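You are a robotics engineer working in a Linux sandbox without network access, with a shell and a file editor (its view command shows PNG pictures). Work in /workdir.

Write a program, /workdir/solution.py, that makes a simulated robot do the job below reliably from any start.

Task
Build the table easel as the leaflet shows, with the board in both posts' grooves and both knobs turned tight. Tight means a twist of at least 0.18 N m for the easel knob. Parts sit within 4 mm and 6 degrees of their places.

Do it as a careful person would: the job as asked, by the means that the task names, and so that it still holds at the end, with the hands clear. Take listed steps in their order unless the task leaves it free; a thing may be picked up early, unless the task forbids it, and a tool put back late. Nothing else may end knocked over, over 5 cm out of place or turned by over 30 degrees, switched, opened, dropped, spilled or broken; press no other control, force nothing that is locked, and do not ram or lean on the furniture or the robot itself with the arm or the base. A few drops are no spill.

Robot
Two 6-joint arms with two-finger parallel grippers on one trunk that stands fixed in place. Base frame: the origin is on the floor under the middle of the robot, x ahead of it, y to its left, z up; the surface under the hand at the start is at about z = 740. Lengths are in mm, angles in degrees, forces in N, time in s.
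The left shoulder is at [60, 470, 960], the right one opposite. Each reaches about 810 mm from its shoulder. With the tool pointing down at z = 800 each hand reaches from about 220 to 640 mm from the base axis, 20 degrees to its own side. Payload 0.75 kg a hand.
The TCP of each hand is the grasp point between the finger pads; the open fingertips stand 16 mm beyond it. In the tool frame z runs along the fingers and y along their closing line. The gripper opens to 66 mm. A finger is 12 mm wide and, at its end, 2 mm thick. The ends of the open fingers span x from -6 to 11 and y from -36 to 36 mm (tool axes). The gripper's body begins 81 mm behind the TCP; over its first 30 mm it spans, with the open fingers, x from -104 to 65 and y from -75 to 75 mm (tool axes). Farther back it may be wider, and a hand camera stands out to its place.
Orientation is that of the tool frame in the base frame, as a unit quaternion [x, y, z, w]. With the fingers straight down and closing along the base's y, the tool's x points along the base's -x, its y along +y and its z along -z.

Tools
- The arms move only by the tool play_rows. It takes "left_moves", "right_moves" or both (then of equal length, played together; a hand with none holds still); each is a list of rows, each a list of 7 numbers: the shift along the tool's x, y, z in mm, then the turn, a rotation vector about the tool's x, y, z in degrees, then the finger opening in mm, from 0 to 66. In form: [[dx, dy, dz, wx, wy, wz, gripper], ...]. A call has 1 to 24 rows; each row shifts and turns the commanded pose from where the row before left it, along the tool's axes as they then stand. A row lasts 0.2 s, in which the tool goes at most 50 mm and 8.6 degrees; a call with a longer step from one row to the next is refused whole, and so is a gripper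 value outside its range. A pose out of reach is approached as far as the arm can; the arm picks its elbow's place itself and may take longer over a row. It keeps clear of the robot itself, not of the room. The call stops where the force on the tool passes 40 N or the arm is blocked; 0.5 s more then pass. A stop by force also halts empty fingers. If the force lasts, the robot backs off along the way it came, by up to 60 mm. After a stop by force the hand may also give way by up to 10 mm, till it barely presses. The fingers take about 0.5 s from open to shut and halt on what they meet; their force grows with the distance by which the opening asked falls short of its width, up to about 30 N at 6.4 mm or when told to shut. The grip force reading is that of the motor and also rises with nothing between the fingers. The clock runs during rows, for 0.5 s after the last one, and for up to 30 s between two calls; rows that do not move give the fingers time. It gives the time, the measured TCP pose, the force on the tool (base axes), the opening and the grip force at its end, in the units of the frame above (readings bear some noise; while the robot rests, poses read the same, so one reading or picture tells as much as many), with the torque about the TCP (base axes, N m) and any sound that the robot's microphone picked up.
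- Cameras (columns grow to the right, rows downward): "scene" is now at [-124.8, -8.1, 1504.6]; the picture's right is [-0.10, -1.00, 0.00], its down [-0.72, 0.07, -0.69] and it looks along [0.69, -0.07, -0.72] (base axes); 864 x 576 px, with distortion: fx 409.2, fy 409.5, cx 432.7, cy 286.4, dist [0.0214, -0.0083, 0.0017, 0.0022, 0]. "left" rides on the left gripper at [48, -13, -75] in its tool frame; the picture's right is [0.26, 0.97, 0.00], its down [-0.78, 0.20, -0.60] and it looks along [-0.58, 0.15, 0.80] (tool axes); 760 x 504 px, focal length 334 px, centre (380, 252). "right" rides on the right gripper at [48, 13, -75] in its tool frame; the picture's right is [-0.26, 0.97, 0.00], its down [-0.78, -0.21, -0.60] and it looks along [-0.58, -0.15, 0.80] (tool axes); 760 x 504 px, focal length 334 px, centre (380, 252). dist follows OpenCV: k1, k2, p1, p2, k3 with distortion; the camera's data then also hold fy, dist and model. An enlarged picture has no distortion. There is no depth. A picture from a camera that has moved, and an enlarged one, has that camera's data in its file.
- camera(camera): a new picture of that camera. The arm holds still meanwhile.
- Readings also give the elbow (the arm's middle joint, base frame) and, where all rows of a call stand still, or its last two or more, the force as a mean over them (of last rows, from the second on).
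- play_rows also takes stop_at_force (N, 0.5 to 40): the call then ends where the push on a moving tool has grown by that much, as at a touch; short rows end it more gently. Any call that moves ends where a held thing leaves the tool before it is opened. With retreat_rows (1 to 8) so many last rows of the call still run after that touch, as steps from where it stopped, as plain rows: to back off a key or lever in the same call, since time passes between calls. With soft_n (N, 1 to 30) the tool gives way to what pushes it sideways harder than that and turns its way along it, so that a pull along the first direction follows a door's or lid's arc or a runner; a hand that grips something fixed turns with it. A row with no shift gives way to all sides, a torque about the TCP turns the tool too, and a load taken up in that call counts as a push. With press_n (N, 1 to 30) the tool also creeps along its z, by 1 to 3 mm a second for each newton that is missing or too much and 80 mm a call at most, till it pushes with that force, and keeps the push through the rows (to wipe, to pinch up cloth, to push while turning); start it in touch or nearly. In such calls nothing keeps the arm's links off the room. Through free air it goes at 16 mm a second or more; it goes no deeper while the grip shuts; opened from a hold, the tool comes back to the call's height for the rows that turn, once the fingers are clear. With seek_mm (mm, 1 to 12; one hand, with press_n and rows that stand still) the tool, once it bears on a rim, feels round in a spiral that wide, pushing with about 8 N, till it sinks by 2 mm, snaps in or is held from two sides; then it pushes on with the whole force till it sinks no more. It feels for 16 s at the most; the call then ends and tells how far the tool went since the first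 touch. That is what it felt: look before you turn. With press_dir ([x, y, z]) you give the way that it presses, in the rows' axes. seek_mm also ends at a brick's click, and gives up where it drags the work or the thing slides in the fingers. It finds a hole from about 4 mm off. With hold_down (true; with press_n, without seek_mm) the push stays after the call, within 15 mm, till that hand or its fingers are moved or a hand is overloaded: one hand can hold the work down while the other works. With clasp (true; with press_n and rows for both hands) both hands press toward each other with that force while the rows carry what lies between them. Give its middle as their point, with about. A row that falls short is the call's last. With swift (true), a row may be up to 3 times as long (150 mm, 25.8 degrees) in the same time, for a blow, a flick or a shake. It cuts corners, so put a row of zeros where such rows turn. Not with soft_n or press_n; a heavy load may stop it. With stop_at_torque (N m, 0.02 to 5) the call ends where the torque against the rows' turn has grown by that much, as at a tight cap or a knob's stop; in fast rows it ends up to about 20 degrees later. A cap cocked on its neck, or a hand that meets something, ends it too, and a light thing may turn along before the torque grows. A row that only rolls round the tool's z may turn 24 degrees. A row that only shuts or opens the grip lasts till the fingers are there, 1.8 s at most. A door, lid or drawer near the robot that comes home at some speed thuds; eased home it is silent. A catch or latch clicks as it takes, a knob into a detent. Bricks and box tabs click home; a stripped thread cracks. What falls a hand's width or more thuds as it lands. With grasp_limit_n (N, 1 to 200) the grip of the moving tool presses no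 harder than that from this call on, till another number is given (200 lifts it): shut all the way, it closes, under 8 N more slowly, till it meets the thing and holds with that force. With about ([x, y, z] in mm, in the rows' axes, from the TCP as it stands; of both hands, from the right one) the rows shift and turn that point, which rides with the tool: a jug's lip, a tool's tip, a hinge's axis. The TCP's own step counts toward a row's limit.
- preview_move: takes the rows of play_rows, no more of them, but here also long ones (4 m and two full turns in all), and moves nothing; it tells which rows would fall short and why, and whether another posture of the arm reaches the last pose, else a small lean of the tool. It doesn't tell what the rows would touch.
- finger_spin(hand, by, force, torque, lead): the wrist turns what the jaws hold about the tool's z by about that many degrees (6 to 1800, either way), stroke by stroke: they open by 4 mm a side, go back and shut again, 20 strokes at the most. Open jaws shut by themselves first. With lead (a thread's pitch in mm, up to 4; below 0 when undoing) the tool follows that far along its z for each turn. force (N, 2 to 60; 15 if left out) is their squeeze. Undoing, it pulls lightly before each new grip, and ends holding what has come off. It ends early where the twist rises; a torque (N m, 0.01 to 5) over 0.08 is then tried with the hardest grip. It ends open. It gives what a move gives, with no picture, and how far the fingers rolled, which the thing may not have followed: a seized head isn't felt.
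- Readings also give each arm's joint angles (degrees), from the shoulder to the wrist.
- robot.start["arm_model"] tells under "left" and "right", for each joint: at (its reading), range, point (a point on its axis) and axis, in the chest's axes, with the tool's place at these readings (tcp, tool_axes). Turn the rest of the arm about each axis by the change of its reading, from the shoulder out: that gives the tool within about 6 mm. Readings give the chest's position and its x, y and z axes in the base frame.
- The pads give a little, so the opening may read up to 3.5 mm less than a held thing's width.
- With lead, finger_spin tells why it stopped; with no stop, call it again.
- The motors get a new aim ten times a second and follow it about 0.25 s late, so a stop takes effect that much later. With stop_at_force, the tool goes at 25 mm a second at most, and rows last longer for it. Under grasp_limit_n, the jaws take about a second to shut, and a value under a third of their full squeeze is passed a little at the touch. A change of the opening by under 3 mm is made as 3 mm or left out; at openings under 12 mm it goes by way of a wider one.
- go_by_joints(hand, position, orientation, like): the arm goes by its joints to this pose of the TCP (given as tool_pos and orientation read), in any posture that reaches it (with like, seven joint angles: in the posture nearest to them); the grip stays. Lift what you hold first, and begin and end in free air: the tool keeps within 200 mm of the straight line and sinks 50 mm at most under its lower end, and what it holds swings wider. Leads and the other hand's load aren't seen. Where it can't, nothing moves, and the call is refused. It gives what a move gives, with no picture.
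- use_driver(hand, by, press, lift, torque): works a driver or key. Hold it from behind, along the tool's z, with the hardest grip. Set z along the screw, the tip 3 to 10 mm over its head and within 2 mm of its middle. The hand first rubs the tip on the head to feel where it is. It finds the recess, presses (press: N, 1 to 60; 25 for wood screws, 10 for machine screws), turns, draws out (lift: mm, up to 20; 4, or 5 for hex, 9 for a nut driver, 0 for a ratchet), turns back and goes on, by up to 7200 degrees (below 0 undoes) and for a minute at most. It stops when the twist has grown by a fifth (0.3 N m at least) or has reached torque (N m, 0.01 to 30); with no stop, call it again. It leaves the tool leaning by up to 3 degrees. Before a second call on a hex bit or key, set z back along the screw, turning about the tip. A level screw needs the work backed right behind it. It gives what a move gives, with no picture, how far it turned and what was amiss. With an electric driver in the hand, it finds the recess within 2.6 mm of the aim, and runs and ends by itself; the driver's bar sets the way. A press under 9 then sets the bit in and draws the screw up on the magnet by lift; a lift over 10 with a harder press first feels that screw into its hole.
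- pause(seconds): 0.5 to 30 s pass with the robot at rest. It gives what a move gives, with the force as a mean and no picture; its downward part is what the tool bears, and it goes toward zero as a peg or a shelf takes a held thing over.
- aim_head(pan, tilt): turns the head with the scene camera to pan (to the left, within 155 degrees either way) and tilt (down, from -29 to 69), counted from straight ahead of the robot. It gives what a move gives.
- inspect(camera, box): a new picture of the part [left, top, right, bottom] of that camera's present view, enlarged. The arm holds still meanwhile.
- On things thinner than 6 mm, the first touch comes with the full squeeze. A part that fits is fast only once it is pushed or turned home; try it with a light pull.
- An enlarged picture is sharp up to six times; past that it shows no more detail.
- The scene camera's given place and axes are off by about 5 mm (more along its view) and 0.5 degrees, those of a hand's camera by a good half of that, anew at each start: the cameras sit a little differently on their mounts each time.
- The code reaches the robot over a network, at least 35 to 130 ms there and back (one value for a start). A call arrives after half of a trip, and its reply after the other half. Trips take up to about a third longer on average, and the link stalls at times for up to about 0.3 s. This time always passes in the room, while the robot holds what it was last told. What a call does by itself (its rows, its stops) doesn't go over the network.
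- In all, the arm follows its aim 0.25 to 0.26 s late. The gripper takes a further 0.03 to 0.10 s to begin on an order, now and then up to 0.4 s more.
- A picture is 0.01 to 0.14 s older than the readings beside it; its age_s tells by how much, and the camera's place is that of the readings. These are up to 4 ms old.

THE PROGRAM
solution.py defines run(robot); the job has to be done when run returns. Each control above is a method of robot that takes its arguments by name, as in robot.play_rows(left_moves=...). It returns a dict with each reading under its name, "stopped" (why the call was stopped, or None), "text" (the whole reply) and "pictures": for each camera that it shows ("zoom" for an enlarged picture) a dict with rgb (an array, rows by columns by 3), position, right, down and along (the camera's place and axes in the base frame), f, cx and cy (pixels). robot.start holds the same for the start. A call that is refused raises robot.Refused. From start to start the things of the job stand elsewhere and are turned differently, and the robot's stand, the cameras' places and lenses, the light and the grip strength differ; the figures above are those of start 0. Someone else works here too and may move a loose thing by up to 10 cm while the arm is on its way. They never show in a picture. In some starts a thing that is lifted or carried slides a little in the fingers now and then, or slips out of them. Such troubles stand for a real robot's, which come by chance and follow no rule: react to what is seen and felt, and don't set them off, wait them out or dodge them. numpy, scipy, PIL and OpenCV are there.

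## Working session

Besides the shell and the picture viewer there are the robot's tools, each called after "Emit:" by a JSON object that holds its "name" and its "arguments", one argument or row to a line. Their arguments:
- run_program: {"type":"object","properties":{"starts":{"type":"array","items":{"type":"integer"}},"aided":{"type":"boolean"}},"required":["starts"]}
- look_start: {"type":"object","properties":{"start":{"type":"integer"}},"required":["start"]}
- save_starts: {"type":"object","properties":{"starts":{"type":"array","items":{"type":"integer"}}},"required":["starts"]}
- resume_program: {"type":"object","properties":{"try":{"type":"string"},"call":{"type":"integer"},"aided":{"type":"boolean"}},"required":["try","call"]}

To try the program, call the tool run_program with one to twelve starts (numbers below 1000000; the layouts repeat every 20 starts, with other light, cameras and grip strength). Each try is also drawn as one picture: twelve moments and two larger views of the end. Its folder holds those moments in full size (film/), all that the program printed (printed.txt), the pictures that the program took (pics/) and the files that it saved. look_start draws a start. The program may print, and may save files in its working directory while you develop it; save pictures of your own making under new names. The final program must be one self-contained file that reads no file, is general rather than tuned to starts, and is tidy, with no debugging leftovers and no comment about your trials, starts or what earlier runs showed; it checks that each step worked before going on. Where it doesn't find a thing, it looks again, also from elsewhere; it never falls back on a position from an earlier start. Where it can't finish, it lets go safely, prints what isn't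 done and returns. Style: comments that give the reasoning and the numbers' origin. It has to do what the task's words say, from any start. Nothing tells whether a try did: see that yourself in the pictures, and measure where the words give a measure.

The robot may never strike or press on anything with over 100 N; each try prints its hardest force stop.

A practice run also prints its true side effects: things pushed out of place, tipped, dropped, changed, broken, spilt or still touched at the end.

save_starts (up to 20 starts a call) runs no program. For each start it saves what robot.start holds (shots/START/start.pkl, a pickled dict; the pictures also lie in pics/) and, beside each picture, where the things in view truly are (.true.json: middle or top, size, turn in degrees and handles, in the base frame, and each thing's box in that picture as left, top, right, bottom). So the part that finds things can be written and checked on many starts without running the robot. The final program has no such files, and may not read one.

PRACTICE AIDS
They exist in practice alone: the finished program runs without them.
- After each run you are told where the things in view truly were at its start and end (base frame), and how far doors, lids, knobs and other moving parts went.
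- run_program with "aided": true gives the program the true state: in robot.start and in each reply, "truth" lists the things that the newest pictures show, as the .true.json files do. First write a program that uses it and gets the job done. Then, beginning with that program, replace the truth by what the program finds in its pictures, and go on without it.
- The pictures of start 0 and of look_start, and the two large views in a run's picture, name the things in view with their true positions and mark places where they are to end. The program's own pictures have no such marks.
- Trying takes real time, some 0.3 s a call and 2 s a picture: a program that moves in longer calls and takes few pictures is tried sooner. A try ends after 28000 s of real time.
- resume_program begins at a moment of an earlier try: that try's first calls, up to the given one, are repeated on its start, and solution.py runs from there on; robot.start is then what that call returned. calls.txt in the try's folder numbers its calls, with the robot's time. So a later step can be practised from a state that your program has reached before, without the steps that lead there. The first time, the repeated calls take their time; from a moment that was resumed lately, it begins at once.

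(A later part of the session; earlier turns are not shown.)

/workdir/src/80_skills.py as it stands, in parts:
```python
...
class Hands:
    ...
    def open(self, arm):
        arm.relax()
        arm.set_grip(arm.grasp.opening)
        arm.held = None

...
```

Emit:
{"name": "run_program", "arguments": {
  "starts": [20,23,29,34]
}}

```text
start 20: the program ran to its end; ended at 15 s after 28 calls; force stops 0; side effects: none; picture: runs/018_start20/film.png
truly, at the start (base frame, mm): easel base middle [418.0, -96.0, 755.0], turned -93.0 degrees; roll fork middle [348.0, 205.0, 750.0], turned -91.0 degrees; grooved post middle [462.0, -314.0, 755.0], turned -51.0 degrees; water cup middle [355.0, 338.0, 771.0], turned -95.0 degrees; roll fork middle [342.0, 137.0, 750.0], turned -98.0 degrees; grooved post middle [462.0, -368.0, 755.0], turned -51.0 degrees; water cup middle [349.0, 266.0, 771.0], turned -95.0 degrees; easel board middle [501.0, 225.0, 758.0], turned -95.0 degrees; easel rail middle [462.0, -426.0, 750.0], turned 1.0 degrees; paper roll middle [458.0, -504.0, 767.0], turned 1.0 degrees; easel knob middle [309.0, -349.0, 754.0], turned 91.0 degrees; easel knob middle [310.0, -429.0, 754.0], turned 91.0 degrees; easel tray middle [441.0, 230.0, 748.0], turned -95.0 degrees
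truly, at the end (base frame, mm): easel base middle [418.0, -96.0, 755.0], turned -93.0 degrees; roll fork middle [348.0, 205.0, 750.0], turned -91.0 degrees; grooved post middle [462.0, -314.0, 755.0], turned -51.0 degrees; water cup middle [355.0, 338.0, 771.0], turned -95.0 degrees; roll fork middle [342.0, 137.0, 750.0], turned -98.0 degrees; grooved post middle [462.0, -368.0, 755.0], turned -51.0 degrees; water cup middle [349.0, 266.0, 771.0], turned -95.0 degrees; easel board middle [501.0, 225.0, 758.0], turned -95.0 degrees; easel rail middle [462.0, -426.0, 750.0], turned 1.0 degrees; paper roll middle [458.0, -504.0, 767.0], turned 1.0 degrees; easel knob middle [309.0, -349.0, 754.0], turned 91.0 degrees; easel knob middle [310.0, -429.0, 754.0], turned 91.0 degrees; easel tray middle [432.0, -418.0, 752.0], turned -89.0 degrees
CRASH Trouble("not found: ['base']")
calls 28 wall 40 s

start 23: the program ran to its end; ended at 1043 s after 512 calls; force stops 0; side effects: none; picture: runs/018_start23/film.png
truly, at the start (base frame, mm): easel base middle [393.0, -9.0, 755.0], turned 80.0 degrees; roll fork middle [362.0, 300.0, 750.0], turned -86.0 degrees; grooved post middle [487.0, -226.0, 755.0], turned -65.0 degrees; water cup middle [359.0, 432.0, 771.0], turned -90.0 degrees; roll fork middle [361.0, 232.0, 750.0], turned -93.0 degrees; grooved post middle [482.0, -280.0, 755.0], turned -65.0 degrees; water cup middle [358.0, 361.0, 771.0], turned -90.0 degrees; easel board middle [513.0, 331.0, 758.0], turned -90.0 degrees; easel rail middle [475.0, -337.0, 750.0], turned -6.0 degrees; paper roll middle [463.0, -415.0, 767.0], turned -6.0 degrees; easel knob middle [331.0, -245.0, 754.0], turned 84.0 degrees; easel knob middle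 [301.0, -400.0, 754.0], turned -180.0 degrees; easel tray middle [446.0, -327.0, 752.0], turned -96.0 degrees; easel tray middle [453.0, 332.0, 748.0], turned -90.0 degrees
truly, at the end (base frame, mm): easel base middle [343.0, 0.0, 755.0], turned -89.0 degrees; grooved post middle [345.0, -100.0, 849.0], turned 91.0 degrees; water cup middle [356.0, 433.0, 771.0], turned -91.0 degrees; roll fork middle [396.0, 93.0, 782.0], turned -179.0 degrees; grooved post middle [342.0, 99.0, 849.0], turned -90.0 degrees; water cup middle [355.0, 361.0, 771.0], turned -91.0 degrees; easel board middle [343.0, -1.0, 848.0], turned 91.0 degrees; easel rail middle [343.0, -1.0, 934.0], turned -89.0 degrees; paper roll middle [397.0, 1.0, 803.0], turned -89.0 degrees; easel knob middle [331.0, -245.0, 754.0], turned 84.0 degrees; easel knob middle [342.0, 98.0, 955.0], turned 23.0 degrees; easel tray middle [450.0, 332.0, 748.0], turned -91.0 degrees; easel tray middle [446.0, -327.0, 752.0], turned -96.0 degrees; leaflet middle [760.0, 80.0, 873.0], turned -85.0 degrees
CRASH SystemError('knob')
calls 502 wall 1364 s

start 29: the program ran to its end; ended at 793 s after 499 calls; force stops 0; side effects: none; picture: runs/018_start29/film.png
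truly, at the start (base frame, mm): easel base middle [476.0, -2.0, 755.0], turned -93.0 degrees; roll fork middle [404.0, 288.0, 750.0], turned -77.0 degrees; grooved post middle [521.0, -206.0, 755.0], turned -60.0 degrees; water cup middle [378.0, 419.0, 771.0], turned -81.0 degrees; roll fork middle [415.0, 221.0, 750.0], turned -84.0 degrees; grooved post middle [521.0, -260.0, 755.0], turned -60.0 degrees; water cup middle [390.0, 348.0, 771.0], turned -81.0 degrees; easel board middle [547.0, 345.0, 758.0], turned -81.0 degrees; easel rail middle [520.0, -318.0, 750.0], turned 0.0 degrees; paper roll middle [515.0, -396.0, 767.0], turned 0.0 degrees; easel knob middle [368.0, -240.0, 754.0], turned 90.0 degrees; easel knob middle [368.0, -424.0, 754.0], turned -92.0 degrees; easel tray middle [488.0, 335.0, 748.0], turned -81.0 degrees
truly, at the end (base frame, mm): easel base middle [379.0, 13.0, 755.0], turned -95.0 degrees; roll fork middle [426.0, -83.0, 782.0], turned 175.0 degrees; grooved post middle [371.0, -87.0, 849.0], turned 85.0 degrees; water cup middle [371.0, 420.0, 771.0], turned -81.0 degrees; roll fork middle [441.0, 100.0, 782.0], turned 175.0 degrees; grooved post middle [387.0, 113.0, 849.0], turned -95.0 degrees; water cup middle [383.0, 348.0, 771.0], turned -81.0 degrees; easel board middle [380.0, 13.0, 848.0], turned 86.0 degrees; easel rail middle [380.0, 13.0, 934.0], turned 85.0 degrees; paper roll middle [434.0, 8.0, 803.0], turned 85.0 degrees; easel knob middle [387.0, 113.0, 956.0], turned -45.0 degrees; easel knob middle [368.0, -424.0, 754.0], turned -92.0 degrees; easel tray middle [481.0, 336.0, 748.0], turned -81.0 degrees; easel tray middle [490.0, -310.0, 752.0], turned -90.0 degrees
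CRASH SystemError('knob')
calls 491 wall 1174 s

start 34: the program ran to its end; ended at 1096 s after 558 calls; force stops 0; side effects: none; picture: runs/018_start34/film.png
truly, at the start (base frame, mm): easel base middle [465.0, -54.0, 755.0], turned -81.0 degrees; roll fork middle [347.0, 254.0, 750.0], turned -91.0 degrees; grooved post middle [468.0, -253.0, 755.0], turned -50.0 degrees; water cup middle [355.0, 387.0, 771.0], turned -95.0 degrees; roll fork middle [341.0, 187.0, 750.0], turned -98.0 degrees; grooved post middle [469.0, -307.0, 755.0], turned -50.0 degrees; water cup middle [349.0, 315.0, 771.0], turned -95.0 degrees; easel board middle [501.0, 273.0, 758.0], turned -95.0 degrees; easel rail middle [469.0, -365.0, 750.0], turned 1.0 degrees; paper roll middle [465.0, -443.0, 767.0], turned 1.0 degrees; easel knob middle [316.0, -290.0, 754.0], turned 91.0 degrees; easel knob middle [317.0, -370.0, 754.0], turned 91.0 degrees; easel tray middle [441.0, 279.0, 748.0], turned -95.0 degrees; easel tray middle [439.0, -358.0, 752.0], turned -89.0 degrees
truly, at the end (base frame, mm): easel base middle [343.0, -13.0, 755.0], turned -90.0 degrees; grooved post middle [344.0, 87.0, 849.0], turned -90.0 degrees; water cup middle [353.0, 387.0, 771.0], turned -95.0 degrees; grooved post middle [342.0, -113.0, 849.0], turned 90.0 degrees; water cup middle [347.0, 316.0, 771.0], turned -95.0 degrees; easel board middle [343.0, -13.0, 848.0], turned 89.0 degrees; easel rail middle [344.0, -13.0, 934.0], turned -91.0 degrees; easel knob middle [316.0, -290.0, 754.0], turned 91.0 degrees; easel knob middle [344.0, 87.0, 954.0], turned 59.0 degrees; easel tray middle [438.0, 279.0, 748.0], turned -95.0 degrees; easel tray middle [439.0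, -358.0, 752.0], turned -89.0 degrees
CRASH SystemError('knob')
calls 550 wall 1504 s
```

```bash
cd /workdir && grep "cand base" runs/018_start20/notes.txt; for s in 23 29 34; do echo start $s; grep "KNOB\|knob seen" runs/018_start$s/notes.txt | cut -c1-420; done
```

```text
[13]    cand base [  0.92 422.1  -94.    88.  ] [-610.41    0.44]
[14]    cand base [  0.55 388.1  -50.   176.  ] [-1360.22     0.23]
[15]    cand base [   0.54  434.1  -142.    172.  ] [-1404.02     0.22]
[16]    cand base [  0.53 416.1  -48.     8.  ] [-1801.68     0.1 ]
[17]    cand base [   0.5  412.1 -148.   160. ] [-1898.58     0.08]
start 23
[479] KNOB dropped [-0.32  0.1   7.29] [-54.  24.  74.   4.  83.  39.] 31.8 None
[483] KNOB spin 180 [0.51 0.97 1.47] [-55.  25.  74.   5.  83. 148.] 65.9 (None, '', [0.11, -0.01, 0.07], [1.5, -3.4, 3.0])
[485]    knob seen [-0.84  0.5   5.3 ] [1.77 3.59 0.  ]
[486] KNOB spin 360 [ 0.17  0.82 10.21] [-55.  25.  72.   6.  84. 175.] 65.5 (None, '', [-0.04, -0.01, -0.02], [0.2, 0.2, 2.0])
[488]    knob seen [-0.88  1.2   5.2 ] [ 3.38  3.12 -0.  ]
[489] KNOB spin 720 [-0.92  0.89  3.09] [-55.  26.  72.   7.  85. 175.] 65.5 (None, '', [0.02, 0.12, 0.11], [2.4, -3.1, 3.7])
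[491]    knob seen [-0.95  1.03  5.15] [ 3.53  3.14 -0.  ]
[492] KNOB spin 1440 [-2.76 -3.63  7.66] [-56.  26.  71.   7.  86. 159.] 65.9 (None, '', [-0.09, 0.02, 0.13], [-1.3, 1.8, 2.0])
[494]    knob seen [-1.21  0.29  4.99] [ 1.72  3.09 -0.  ]
[495] KNOB spin 1440 [-0.79  2.46  0.25] [-56.  27.  71.   8.  86. 149.] 31.4 ('the arm has no room for the strokes', '', [0.01, 0.05, 0.14], [2.9, -5.0, 0.0])
[497]    knob seen [-0.89 -0.32  4.79] [ 2.11  3.29 -0.  ]
[502]    knob seen [ 0.33 -0.36  4.75] [ 2.15 -2.47 -0.  ]
start 29
[480] KNOB dropped [-1.59  0.22  9.16] [-48.  24.  73.  -1.  80. 106.] 32.2 None
[484] KNOB spin 180 [-3.8   1.73  0.11] [-48.  24.  74.  -1.  79. 148.] 32.3 ('the arm has no room for the strokes', '', [-0.05, 0.13, 0.12], [-2.9, 2.0, 0.0])
[486]    knob seen [-0.57 -0.52  5.61] [ 0.51 -0.37  0.  ]
[491]    knob seen [0.27 0.06 5.26] [ 1.06 -2.19 -0.  ]
start 34
[527] KNOB dropped [ 1.8  -2.34 10.94] [ -54.   27.   68.    1.   88. -144.] 32.1 None
[531] KNOB spin 180 [0.52 2.33 9.94] [-54.  27.  68.   1.  88.  36.] 50.4 (None, '', [0.06, 0.13, 0.06], [1.5, -1.9, 4.0])
[533]    knob seen [-4.12  0.33  8.89] [ 7.94 -3.72 -0.01]
[534] KNOB spin 360 [-1.14  2.92  1.98] [-54.  27.  70.   2.  87. 145.] 53.6 (None, '', [0.01, -0.08, 0.1], [2.6, -3.3, 0.9])
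[536]    knob seen [-0.85  0.54  3.71] [ 1.33  3.07 -0.  ]
[537] KNOB spin 720 [-0.82  1.51 -4.62] [-55.  27.  72.   2.  85. 175.] 65.5 (None, '', [0.05, 0.07, 0.06], [1.2, -0.4, 0.6])
[539]    knob seen [-1.39  2.71  2.21] [8.04 3.65 0.02]
[540] KNOB spin 1440 [-5.64  1.08  4.14] [-55.  27.  72.   3.  86. 175.] 65.9 (None, '', [0.02, -0.01, 0.02], [2.7, -2.6, 2.3])
[542]    knob seen [-1.18  2.31  2.6 ] [ 4.3   4.43 -0.  ]
[543] KNOB spin 1440 [-3.8   6.13 33.56] [-55.  27.  66.   3.  93. 157.] 65.9 ('the force on the tool changed by as much as was asked; the commanded pose is now the measured one', '', [-0.11, -0.03, 0.07], [-2.5, 3.1, -2.6])
[545]    knob seen [-4.66  7.9  33.63] [3.26 5.66 0.01]
[550]    knob seen [-3.74  8.73 32.33] [3.26 5.22 0.01]
```

```bash
cd /workdir && cat > dev/brief.py <<'E'
"""brief.py RUNDIR... : one line per transfer"""
import sys,re
for d in sys.argv[1:]:
    print('==',d); out=''
    for l in open(f'/workdir/runs/{d}/notes.txt'):
        m=re.match(r'\[(\d+)\]\s+(\S+)\s*(.*)',l)
        if not m: out+='\n'+l.rstrip()[:150] if ('Error' in l or 'Trouble' in l or ', in ' in l) else ''; continue
        n,k,rest=m.groups(); V=[[float(x) for x in g.split()] for g in re.findall(r'\[([-\d.\se+]+)\]',rest)]
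        if k=='PLAN': out+='\n[%s] %s:'%(n,rest.split('[')[0].strip())
        elif k=='leaning': out+=' L'
        elif k=='settled': out+=' S'
        elif k in('pushed',): out+='%.0f'%max(V[0][2::3])
        elif k=='pressed': out+=' p%.0f'%max(V[0][2::3])
        elif k=='slid': out+=' s%.0f'%max(V[0][2::3])
        elif k=='END': out+=' END %s %.0f°'%(np.round(V[0],1).tolist() if 0 else '%.1f/%.1f'%(max(abs(x) for i,x in enumerate(V[0]) if i%3!=2),max(V[0][2::3])),max(map(abs,V[1])))
        elif k=='refind': out+=' {%s %s}'%tuple(rest.split()[:2])
        elif k in('TROUBLE','STOPPED','SOUND','lost','found','TIGHT','spun'): out+=' <%s %s %s>'%(n,k,rest[:130])
        elif k=='base': out+='\n[%s] base %s'%(n,re.sub(r'(\.\d)\d+',r'\1',rest))
    print(out.strip())
E
python3 dev/brief.py 018_start23 018_start29 018_start34
```

```text
== 018_start23
[71] base [393.3  13.6] -3.4 wanted [394.5  12.7] -5.4
[110] base [346.0   1.2] -89.6 wanted [345.4   0.  ] -89.9
[113] right fork -> right fork 8.1 left: L10 s-0 END 0.5/0.1 0°
[149] left fork -> left fork 7.3 left: L10 s-1 END 0.2/-0.1 0°
[185] paper roll -> paper roll 2.3 right: S15 p14 s1 END 0.4/0.3 0°
[222] left post -> left post 4.7 right: L12 s1 END 0.2/0.6 0°
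[257] right post -> socket 6.4 right: L13 s1 END 0.5/0.4 1°
[293] right post -> right post 1.3 right: L10 s1 END 0.0/0.1 1°
[326] board -> board 15.6 left: S155 p150 s123 s97 s71 s44 s17 s0 END 1.0/0.3 0°
[388] rail -> rail 5.2 right: S20 p15 s0 END 0.9/0.3 2°
[421] left knob -> rail's top 0.9 right: S2 s1 END 1.1/-0.3 2°
[456] left knob -> left knob 0.2 left: S p7 <495 STOPPED finger_spin the arm has no room for the strokes>
  File "solution.py", line 2244, in run
  File "solution.py", line 2173, in experiment
  File "solution.py", line 2162, in build
  File "solution.py", line 2128, in advance
  File "solution.py", line 2188, in experiment_knob
    if not goal.met_by(part): raise SystemError('knob')
SystemError: knob
== 018_start29
[64] base [386.4   0.7] -89.8 wanted [389.2  -0.  ] -89.9
[67] right fork -> right fork 7.9 left: L22 p22 L22 p22 S21 p16 s0 END 0.6/0.1 0°
[125] left fork -> left fork 6.8 left: L11 s0 END 0.3/0.3 0°
[164] paper roll -> paper roll 3.2 right: S15 p11 s0 END 0.9/0.7 0°
[200] left post -> left post 8.0 right: L11 s0 END 0.1/0.3 0°
[238] right post -> socket 8.6 right: L10 s0 END 0.1/0.2 1°
[272] right post -> right post 1.4 right: {base 0.9} {post 0.78} L10 s1 END 0.2/0.2 0°
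[309] board -> board 14.3 left: S160 S153 p149 s122 s96 s72 s46 s22 s-0 END 0.8/0.0 0° {cup 0.99} {cup 0.93}
[385] rail -> rail 6.2 right: S21 p17 s2 s2 END 0.1/0.8 2°
[424] left knob -> rail's top 1.3 right: S2 s2 END 0.7/0.0 2°
[460] left knob -> left knob 0.1 left: S p8 <484 STOPPED finger_spin the arm has no room for the strokes>
  File "solution.py", line 2244, in run
  File "solution.py", line 2173, in experiment
  File "solution.py", line 2162, in build
  File "solution.py", line 2128, in advance
  File "solution.py", line 2188, in experiment_knob
    if not goal.met_by(part): raise SystemError('knob')
SystemError: knob
== 018_start34
[67] base [337.3 -11.8] -90.3 wanted [338.8 -10.1 ] -89.9
[70] right fork -> right fork 7.8 left: L22 p22 L22 p22 S21 p21 L22 p22 L13 s-0 END 0.2/-0.2 1°
[154] left fork -> left fork 7.3 left: L21 p22 L12 s-1 END 0.1/-0.1 0°
[201] paper roll -> paper roll 2.5 right: S16 p15 S17 p14 s-0 END 1.0/-0.3 0°
[252] left post -> left post 5.0 right: L11 s1 END 0.3/0.6 0°
[288] right post -> socket 6.9 right: L18 p16 s11 s1 s1 END 0.3/0.7 1°
[330] right post -> right post 1.3 right: L10 s1 END 0.1/0.6 0°
[362] board -> board 15.8 left: S153 p151 s127 s104 s80 s57 s33 s10 s-0 END 0.5/-0.3 0°
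[426] rail -> rail 4.2 right: S23 p17 s3 s2 p2 END 1.3/1.1 2°
[469] left knob -> rail's top 0.9 right: S3 s1 END 1.6/0.3 2°
[504] left knob -> left knob 0.0 left: S p11 <543 STOPPED finger_spin the force on the tool changed by as much as was asked; the commanded pose is now the measured one>
  File "solution.py", line 2244, in run
  File "solution.py", line 2173, in experiment
  File "solution.py", line 2162, in build
  File "solution.py", line 2128, in advance
  File "solution.py", line 2188, in experiment_knob
    if not goal.met_by(part): raise SystemError('knob')
SystemError: knob
```

```bash
cd /workdir && ls && wc -l src/*.py && ls dev runs | head -100 && cat dev/build.sh dev/ed.py dev/e8.py
```

```text
dev
pics
runs
shots
solution.py
src
start0
    94 src/10_geometry.py
   283 src/20_shapes.py
   316 src/30_vision.py
    64 src/40_kinematics.py
   248 src/50_arm.py
   272 src/60_eyes.py
   391 src/70_plan.py
   294 src/80_skills.py
   209 src/90_job.py
  2171 total
dev:
a.png
all0.png
all1.png
b.png
brief.py
build.sh
cal.pkl
chk.py
col.py
d_board.png
d_cup.png
d_knob.png
d_post.png
d_rail.png
d_roll.png
d_tray.png
dims.py
draw.py
e1.py
e2.py
e3.py
e4.py
e5.py
e6.py
e7.py
e8.py
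ed.py
fits.py
goals.py
lay.py
lib.py
logger.py
mont.py
o1.txt
o2.txt
r2.py
rect.py
src_v0
t1.py
t10.py
t11.py
t12.py
t13.py
t14.py
t15.py
t16.py
t17.py
t18.py
t19.py
t2.py
t3.py
t4.py
t5.py
t6.py
t7.py
t8.py
t9.py

runs:
002_start0
003_start0
004_start0
005_start7
006_start0
007_start0
007_start2
007_start9
008_start0
009_start0
010_start0
011_start0
011_start16
011_start8
012_start15
012_start5
013_start0
013_start1
013_start12
013_start8
014_start0
014_start1
014_start12
014_start8
015_start0
016_start0
016_start7
016_start8
017_start0
017_start2
017_start27
017_start9
018_start20
018_start23
018_start29
018_start34
#!/bin/bash
# build.sh [experiment file or -] [checkpoint file]
cd /workdir
{ cat src/[0-9]*.py; [ -n "$1" ] && [ "$1" != - ] && cat $1
  if [ -n "$2" ]; then echo "_CK='$(base64 -w0 $2)'"; echo "_N0=$(basename $2 .pkl | sed 's/ck0*//')"; else echo "_CK=None;_N0=0"; fi
  cat dev/logger.py; } > solution.py
python3 -c "import runpy; runpy.run_path('solution.py')"
def sub(p,a,b,n=1):
    p='/workdir/src/'+[f for f in __import__('os').listdir('/workdir/src') if f.startswith(str(p))][0]
    s=open(p).read(); assert s.count(a)>=1,(p,a[:60]); open(p,'w').write(s.replace(a,b) if n==0 else s.replace(a,b,n))
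def between(p,a,b,new):
    p='/workdir/src/'+[f for f in __import__('os').listdir('/workdir/src') if f.startswith(str(p))][0]
    s=open(p).read(); i=s.index(a); j=s.index(b,i) if b else len(s); open(p,'w').write(s[:i]+new+s[j:])
def experiment(B):
    B.build()
def experiment_knob(B,arm,goal):
    R,H=B.room,B.hands; part=arm.held; hand=arm.hand
    def tell(tag,r=None):
        if r: arm.read(r); arm.aim=None
        note('KNOB',tag,goal.miss(part.pose).ravel(),arm.q.round(),arm.opening,r and (r['stopped'],r['text'].split('time_s')[0][:400],r[hand+'_moment'],r[hand+'_wrist_force']))
    def see():
        try:
            part.loosen((1,1,2),(2,2,20)); R.look([arm],[corners(part)],[]); note('   knob seen',goal.miss(part.pose).ravel(),difference(part.pose,goal.nearest(part.pose))[3:])
        except Trouble as e: note(e)
    H.watch(arm,goal,1.5); H.drop_in(arm,goal,np.zeros(3)); tell('dropped'); H.press(arm,goal,0); H.watch(arm,goal,1)
    for by in (180,360,720,1440,1440,1440):
        r=R.robot.finger_spin(hand=hand,by=by,force=15,torque=0.26,lead=1.0); tell('spin %d'%by,r); see()
        if r['stopped']: break
    arm.held=None; part.attach(B.base); arm.set_grip(50); arm.move(arm.tool.pose@shift(0,0,-45),free=False); see()
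    if not goal.met_by(part): raise SystemError('knob')
```

```bash
cd /workdir && cat src/10_geometry.py src/20_shapes.py
```

```text
import itertools
from collections import namedtuple

import cv2
import numpy as np
from scipy.linalg import block_diag
from scipy.spatial import ConvexHull
from scipy.spatial.transform import Rotation

# ---------------------------------------------------------------------------
# Geometry. Poses are 4 x 4 matrices, lengths mm, angles degrees.
# ---------------------------------------------------------------------------

X, Y, Z = np.eye(3)


def unit(v):
    v = np.asarray(v, float)
    return v / (np.linalg.norm(v, axis=-1, keepdims=True) + 1e-12)


def pose(rotation=None, position=(0, 0, 0)):
    t = np.eye(4)
    if rotation is not None:
        t[:3, :3] = rotation
    t[:3, 3] = position
    return t


def shift(x=0.0, y=0.0, z=0.0):
    return pose(None, (x, y, z))


def turn(axis, angle, about=(0, 0, 0)):
    """The motion that turns by `angle` round `axis` through the point `about`."""
    r = cv2.Rodrigues(unit(axis) * np.radians(angle))[0]
    return pose(r, np.asarray(about, float) - r @ about)


def frame(z, x, position=(0, 0, 0)):
    """The pose with this z axis whose x axis lies nearest to `x`."""
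    z = unit(z)
    x = unit(np.asarray(x, float) - z * np.dot(x, z))
    return pose(np.c_[x, np.cross(z, x), z], position)


def inverse(t):
    return pose(t[:3, :3].T, -t[:3, :3].T @ t[:3, 3])


def apply(t, points):
    return np.asarray(points, float) @ t[:3, :3].T + t[:3, 3]


def rotvec(t):
    return np.degrees(Rotation.from_matrix(t[:3, :3]).as_rotvec())


def twist(step, about=(0, 0, 0)):
    """The motion that turns by the rotation vector step[3:] round `about`, then shifts by step[:3]."""
    return shift(*step[:3]) @ turn(step[3:], np.linalg.norm(step[3:]), about)


def difference(a, b, point=(0, 0, 0)):
    """Shift of a body's `point` and turn, in the axes of the frame both poses are given in, from b to a."""
    return np.r_[apply(a, point) - apply(b, point), rotvec(a @ inverse(b))]


def gap(a, b, point=(0, 0, 0)):
    """Distance and angle between two poses."""
    d = difference(a, b, point)
    return np.linalg.norm(d[:3]), np.linalg.norm(d[3:])


def blend(a, b, share, point=(0, 0, 0)):
    """The pose on the way from a to b along which the body's `point` goes straight."""
    return twist(difference(b, a, point) * share, apply(a, point)) @ a


def heading(v):
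    return np.degrees(np.arctan2(v[1], v[0]))


def angle_between(a, b):
    return np.degrees(np.arccos(np.clip(unit(a) @ unit(b), -1, 1)))


def wrap(angle, period=360):
    return (angle + period / 2) % period - period / 2


def ramp(v, zero, one):
    return np.clip((v - zero) / (one - zero), 0, 1)


# ---------------------------------------------------------------------------
# Shapes. Outer sizes are the kit's; holes, grooves and chamfers were measured in
# enlarged pictures of the parts and of the gripper.
# ---------------------------------------------------------------------------

TABLE = 740.0                 # the surface under the hands
TRAY_FLOOR = TABLE + 4
BASE_TOP = TABLE + 30
POST_X, FORK_X, CUP_X = 100.0, 92.0, 82.0    # the base's holes, either side of its middle
FORK_Y, CUP_Y = 54.0, -53.0
SOCKET_DEPTH, SLOT_DEPTH, RECESS_DEPTH = 22.0, 22.0, 20.0
POST_LENGTH, STUD_LENGTH = 179.0, 23.0
NOTCH_FLOOR = 50.0            # above the fork's foot
BOARD_WIDTH, BOARD_HEIGHT = 189.0, 156.0
RAIL_THICKNESS = 12.0
KNOB_HEIGHT = 21.0
FINGER_TIP = 16.0             # beyond the TCP
PINCH = np.array([3.5, 0, 10])    # the middle of the pads' ends, in the tool's axes: that is where they bear


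def rectangle(width, depth, radius=0.0, middle=(0, 0)):
    points = []
    for k, corner in enumerate(((1, 1), (-1, 1), (-1, -1), (1, -1))):
        for a in np.radians(90 * k + (np.linspace(0, 90, 5) if radius else np.zeros(1))):
            points.append(np.multiply(corner, (width / 2 - radius, depth / 2 - radius))
                          + radius * np.array([np.cos(a), np.sin(a)]))
    return np.array(points) + middle


def circle(radius, middle=(0, 0), count=36):
    a = np.arange(count) * 2 * np.pi / count
    return np.c_[np.cos(a), np.sin(a)] * np.reshape(radius, (-1, 1)) + middle


def extrude(outline, *heights):
    return np.array([(x, y, z) for z in heights for x, y in outline], float)


def cuboid(xs, ys, zs):
    return np.array(list(itertools.product(xs, ys, zs)), float)


class Solid:
    """A convex piece of a body: it hides what lies behind it and is in the way of the hands."""

    def __init__(self, points):
        hull = ConvexHull(points)
        self.corners = np.asarray(points, float)[hull.vertices]
        self.planes = np.unique(np.round(hull.equations, 3), axis=0)
        self.middle = (self.corners.min(0) + self.corners.max(0)) / 2
        self.radius = np.linalg.norm(self.corners - self.middle, axis=1).max()

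    def skin(self, spacing=9.0):
        """Points along the edges: two convex solids that meet have an edge of one inside the other."""
        on_face = np.abs(self.corners @ self.planes[:, :3].T + self.planes[:, 3]) < 0.2
        points = [self.corners]
        for i, j in zip(*np.nonzero(np.triu(on_face.astype(int) @ on_face.T >= 2, 1))):
            count = int(np.linalg.norm(self.corners[i] - self.corners[j]) / spacing)
            points.append(np.linspace(self.corners[i], self.corners[j], count + 2)[1:-1])
        points = np.vstack(points)
        return points[np.unique(np.round(points / (spacing / 2)), axis=0, return_index=True)[1]]

    def distance(self, points):
        """Distance to the farthest face plane: exact in front of a face, too small near a corner."""
        return (points @ self.planes[:, :3].T + self.planes[:, 3]).max(-1)

    def hides(self, points, eye):
        start = points @ self.planes[:, :3].T + self.planes[:, 3] + 0.25
        rate = unit(eye - points) @ self.planes[:, :3].T
        reach = -start / np.where(np.abs(rate) < 1e-9, 1e-9, rate)
        enter = np.where(rate < 0, reach, 0).max(1)
        leave = np.where(rate >= 0, reach, np.inf).min(1)
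        return np.minimum(leave, np.linalg.norm(eye - points, axis=1)) > np.maximum(enter, 0) + 0.1


class Shape:
    """Points along a body's edges, each with the two faces that meet there, and its solids."""
    SPACING = 2.0

    def __init__(self, colour):
        self.colour = colour
        self.solids = []
        self.samples = []
        self.bulk = []                # the corners of what has the body's own colour

    def edge(self, a, b, normals, chamfer=0.0, rim=False, colour=None):
        """`rim`: the edge of a hole, with the body's own colour on both sides."""
        length = np.linalg.norm(b - a)
        count = max(1, round(length / self.SPACING))
        n1, n2 = unit(normals)
        inward1, inward2 = unit(n1 * (n1 @ n2) - n2), unit(n2 * (n1 @ n2) - n1)
        for share in (np.arange(count) + 0.5) / count:
            self.samples.append((a + (b - a) * share, unit(b - a), n1, n2, inward1, inward2, chamfer,
                                 rim, n1 @ n2 < 0.6, length / count, colour or self.colour))

    def outline(self, outline, z, up, chamfer=0.0, rim=False, place=np.eye(4), colour=None):
        for a, b in zip(outline, np.roll(outline, -1, 0)):
            out = unit([b[1] - a[1], a[0] - b[0], 0]) * (-1 if rim else 1)
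            self.edge(apply(place, [*a, z]), apply(place, [*b, z]), np.array([up * Z, out]) @ place[:3, :3].T,
                      chamfer, rim, colour)

    def prism(self, outline, low, high, chamfers=(0, 0, 0), place=np.eye(4), pieces=None, ends=(1, 1), colour=None):
        """An anticlockwise outline drawn out along z; chamfers at its foot, sides and top."""
        for wanted, z, up, chamfer in zip(ends, (low, high), (-1, 1), chamfers[::2]):
            if wanted:
                self.outline(outline, z, up, chamfer, place=place, colour=colour)
        for before, point, after in zip(np.roll(outline, 1, 0), outline, np.roll(outline, -1, 0)):
            u, v = point - before, after - point
            if u[0] * v[1] - u[1] * v[0] > 1e-6:
                normals = np.array([[u[1], -u[0], 0], [v[1], -v[0], 0]]) @ place[:3, :3].T
                self.edge(apply(place, [*point, low + chamfers[0]]), apply(place, [*point, high - chamfers[2]]),
                          normals, chamfers[1], colour=colour)
        for piece in pieces or [outline]:
            self.solids.append(Solid(apply(place, extrude(piece, low, high))))
            if colour is None:
                self.bulk += list(self.solids[-1].corners)
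        return self

    def finish(self, creases=True):
        """`creases`: whether an edge shows where both its faces are in view."""
        if self.samples:
            (self.points, self.tangents, self.normal1, self.normal2, self.inward1, self.inward2, self.chamfers,
             self.rims, self.sharp, self.lengths, self.colours) = map(np.array, zip(*self.samples))
            self.sharp &= creases
        self.corners = np.vstack([s.corners for s in self.solids])
        self.bulk = np.array(self.bulk or self.corners)
        self.middle = (self.bulk.min(0) + self.bulk.max(0)) / 2
        self.radius = np.linalg.norm(self.corners - self.middle, axis=1).max()
        self.skin = np.vstack([s.skin() for s in self.solids])
        return self


UPRIGHT = turn(X, 90)         # stands an outline drawn in x and y up in x and z


def base_shape():
    """Origin in the middle of the top; x along it, y toward the forks."""
    s = Shape("wood").prism(rectangle(250, 172, 10), -30, 0, (1, 0, 1))
    for side in (-1, 1):
        for hole in (rectangle(23, 23, 0, (side * POST_X, 0)), rectangle(13, 35, 0, (side * FORK_X, FORK_Y)),
                     circle(22.7, (side * CUP_X, CUP_Y))):
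            s.outline(hole, 0, 1, 0.1, rim=True)
    return s.finish()


def fork_shape():
    """Origin under the foot; x across the prongs, z toward them."""
    half = np.array([(17, 0), (17, 63), (13, 68), (8, 68), (5.7, 62), (5.7, 52.5), (3, NOTCH_FLOOR)])
    prong = np.array([(5.7, 50), (17, 50), (17, 63), (13, 68), (8, 68), (5.7, 62)])
    pieces = [rectangle(34, 50, 0, (0, 25)), prong, prong * (-1, 1)]
    return Shape("blue").prism(np.r_[half, half[::-1] * (-1, 1)], -6, 6, (0.8, 0.8, 0.8), UPRIGHT, pieces).finish()


def post_shape():
    """Origin under the foot; z toward the stud, the groove on the +x face."""
    s = Shape("wood")
    cheek = rectangle(6, 8.5, 0, (8, 6.75))
    s.prism(rectangle(22, 22), 0, POST_LENGTH, (0.5, 0.35, 0.2), pieces=[rectangle(16, 22, 0, (-3, 0)), cheek, cheek * (1, -1)])
    for side in (-1, 1):
        s.edge(np.array([11, 2.5 * side, 1.5]), np.array([11, 2.5 * side, POST_LENGTH]), [X, -side * Y], rim=True)
    s.prism(circle(2.9, count=16), POST_LENGTH, POST_LENGTH + STUD_LENGTH - 0.6, (0, 0, 1.0), ends=(0, 1), colour="any")
    return s.finish()


def board_shape():
    """Origin in the middle; x along the long edges, y through it."""
    return Shape("green").prism(rectangle(BOARD_WIDTH, BOARD_HEIGHT, 4), -2, 2, (0.9, 0, 0.9), UPRIGHT).finish(creases=False)


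def rail_shape():
    """Origin in the middle; x along it, z along its holes."""
    s = Shape("wood").prism(rectangle(232, 24, 6.5), -6, 6, (0.8, 0, 0.8))
    for side, up in itertools.product((-1, 1), (-1, 1)):
        s.outline(circle(3.45, (side * POST_X, 0), 16), 6 * up, up, 0.6, rim=True)
    return s.finish()


def roll_shape():
    """Origin in the middle; z along the axle."""
    s = Shape("white").prism(circle(20.9), -80, 80, (0.5, 0, 0.5))
    s.prism(circle(5, count=20), 80, 105.6, (0, 0, 0.8), ends=(0, 1), colour="wood")
    s.prism(circle(5, count=20), -105.6, -80, (0.8, 0, 0), ends=(1, 0), colour="wood")
    return s.finish()


def cup_shape():
    """Origin under the bottom; z toward the mouth."""
    s = Shape("yellow").prism(circle(21.8), 0, 54, (1.6, 0, 0.4))
    s.outline(circle(19.8), 54, 1, 0.2, rim=True)
    return s.finish(creases=False)


def knob_shape():
    """Origin under the hub; z toward the head, a lobe on x."""
    s = Shape("red").prism(circle(15.65 + 0.92 * np.cos(np.arange(48) * np.pi / 4), count=48), 7, KNOB_HEIGHT, (0.5, 0, 0.8))
    return s.prism(circle(10, count=24), 0, 7, (0.5, 0, 0), ends=(1, 0)).finish()


def tray_shape():
    """Origin under the middle; x along the longer sides."""
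    rims = [rectangle(330, 6, 0, (0, s * 137)) for s in (-1, 1)] + [rectangle(6, 280, 0, (s * 162, 0)) for s in (-1, 1)]
    s = Shape("tray").prism(rectangle(330, 280, 14), 0, 16, (3.5, 0, 6), pieces=rims)
    s.solids.append(Solid(extrude(rectangle(330, 280), 0, TRAY_FLOOR - TABLE)))
    return s.finish(creases=False)


def block_shape(*pieces):
    """A body that is only in the way and isn't looked for."""
    s = Shape(None)
    s.solids = [Solid(p) for p in pieces]
    return s.finish()


def finger_shape(side):
    """In the tool's axes, from the inner face at the tip. The faces part toward the root."""
    def section(xs, ys, z):
        return np.array([(xs[0], ys[0], z), (xs[0], ys[1], z), (xs[1], ys[1], z), (xs[1], ys[0], z)]) * (1, side, 1)

    tip, neck = section((-1.5, 8.5), (0, 1.8), FINGER_TIP), section((-11.7, 14.7), (2.7, 14.5), -14)
    knee, root = section((-30, 28), (8, 28), -45), section((-22, 22), (8, 28), -79)
    s = Shape("black")
    normals = [unit(np.cross(tip[(k + 1) % 4] - tip[k], neck[k] - tip[k])) for k in range(4)]
    normals = [n * np.sign(n @ (tip[k] - np.r_[tip, neck].mean(0))) for k, n in enumerate(normals)]
    for k in range(4):
        s.edge(tip[k], tip[(k + 1) % 4], [normals[k], Z])
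        s.edge(tip[k], neck[k], [normals[k], normals[k - 1]])
    s.solids = [Solid(np.r_[tip, neck]), Solid(np.r_[neck, knee, root])]
    return s.finish(creases=False)


def palm_shape(side):
    """The fingers' slide, their motor, a bracket, the camera and the wrist, in the tool's axes."""
    return block_shape(cuboid((-38, 33), (-75, 75), (-104, -79)), cuboid((-38, 15), (-22, 22), (-140, -104)),
                       cuboid((-114, -37), (-24, 24), (-144, -102)),
                       cuboid((41, 66), (-13 * side - 14, -13 * side + 14), (-98, -76)),
                       cuboid((-30, 30), (-30, 30), (-215, -140)))


UPPER_ARM_SHAPE = block_shape(cuboid((-35, 35), (-45, 45), (0, 270)), cuboid((-30, 95), (-55, 55), (260, 340)))
FOREARM_SHAPE = block_shape(cuboid((0, 190), (-22, 22), (-22, 22)), cuboid((190, 320), (-38, 38), (-26, 26)))
SHAPES = dict(base=base_shape(), fork=fork_shape(), post=post_shape(), board=board_shape(), rail=rail_shape(),
              roll=roll_shape(), cup=cup_shape(), knob=knob_shape(), tray=tray_shape())


class Body:
    """A shape at a pose, given in its parent's frame (the room's if it has none).

    `doubt` is the covariance of that pose at the next look: of the shift of the `pivot` and of the
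    turn, along the parent's axes. After a look it goes back to `play`."""

    def __init__(self, name, shape=None, local=None, parent=None):
        self.name, self.shape, self.parent = name, shape, parent
        self.local = np.eye(4) if local is None else local
        self.guesses = []             # other poses that it may have taken
        self.allow(0, 0)

    @property
    def pose(self):
        return self.local if self.parent is None else self.parent.pose @ self.local

    @pose.setter
    def pose(self, value):
        self.local = value if self.parent is None else inverse(self.parent.pose) @ value

    def attach(self, parent):
        where = self.pose
        self.parent = parent
        self.pose = where

    def lineage(self):
        return [self] + (self.parent.lineage() if self.parent else [])

    def allow(self, shifts, turns, pivot=(0, 0, 0)):
        self.play = self.doubt = variances(shifts, turns)
        self.pivot = np.asarray(pivot, float)

    def loosen(self, shifts, turns):
        self.doubt = self.play + variances(shifts, turns)


def variances(shifts, turns):
    return np.diag(np.r_[np.broadcast_to(shifts, 3), np.broadcast_to(turns, 3)] ** 2 + 1e-6)
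```

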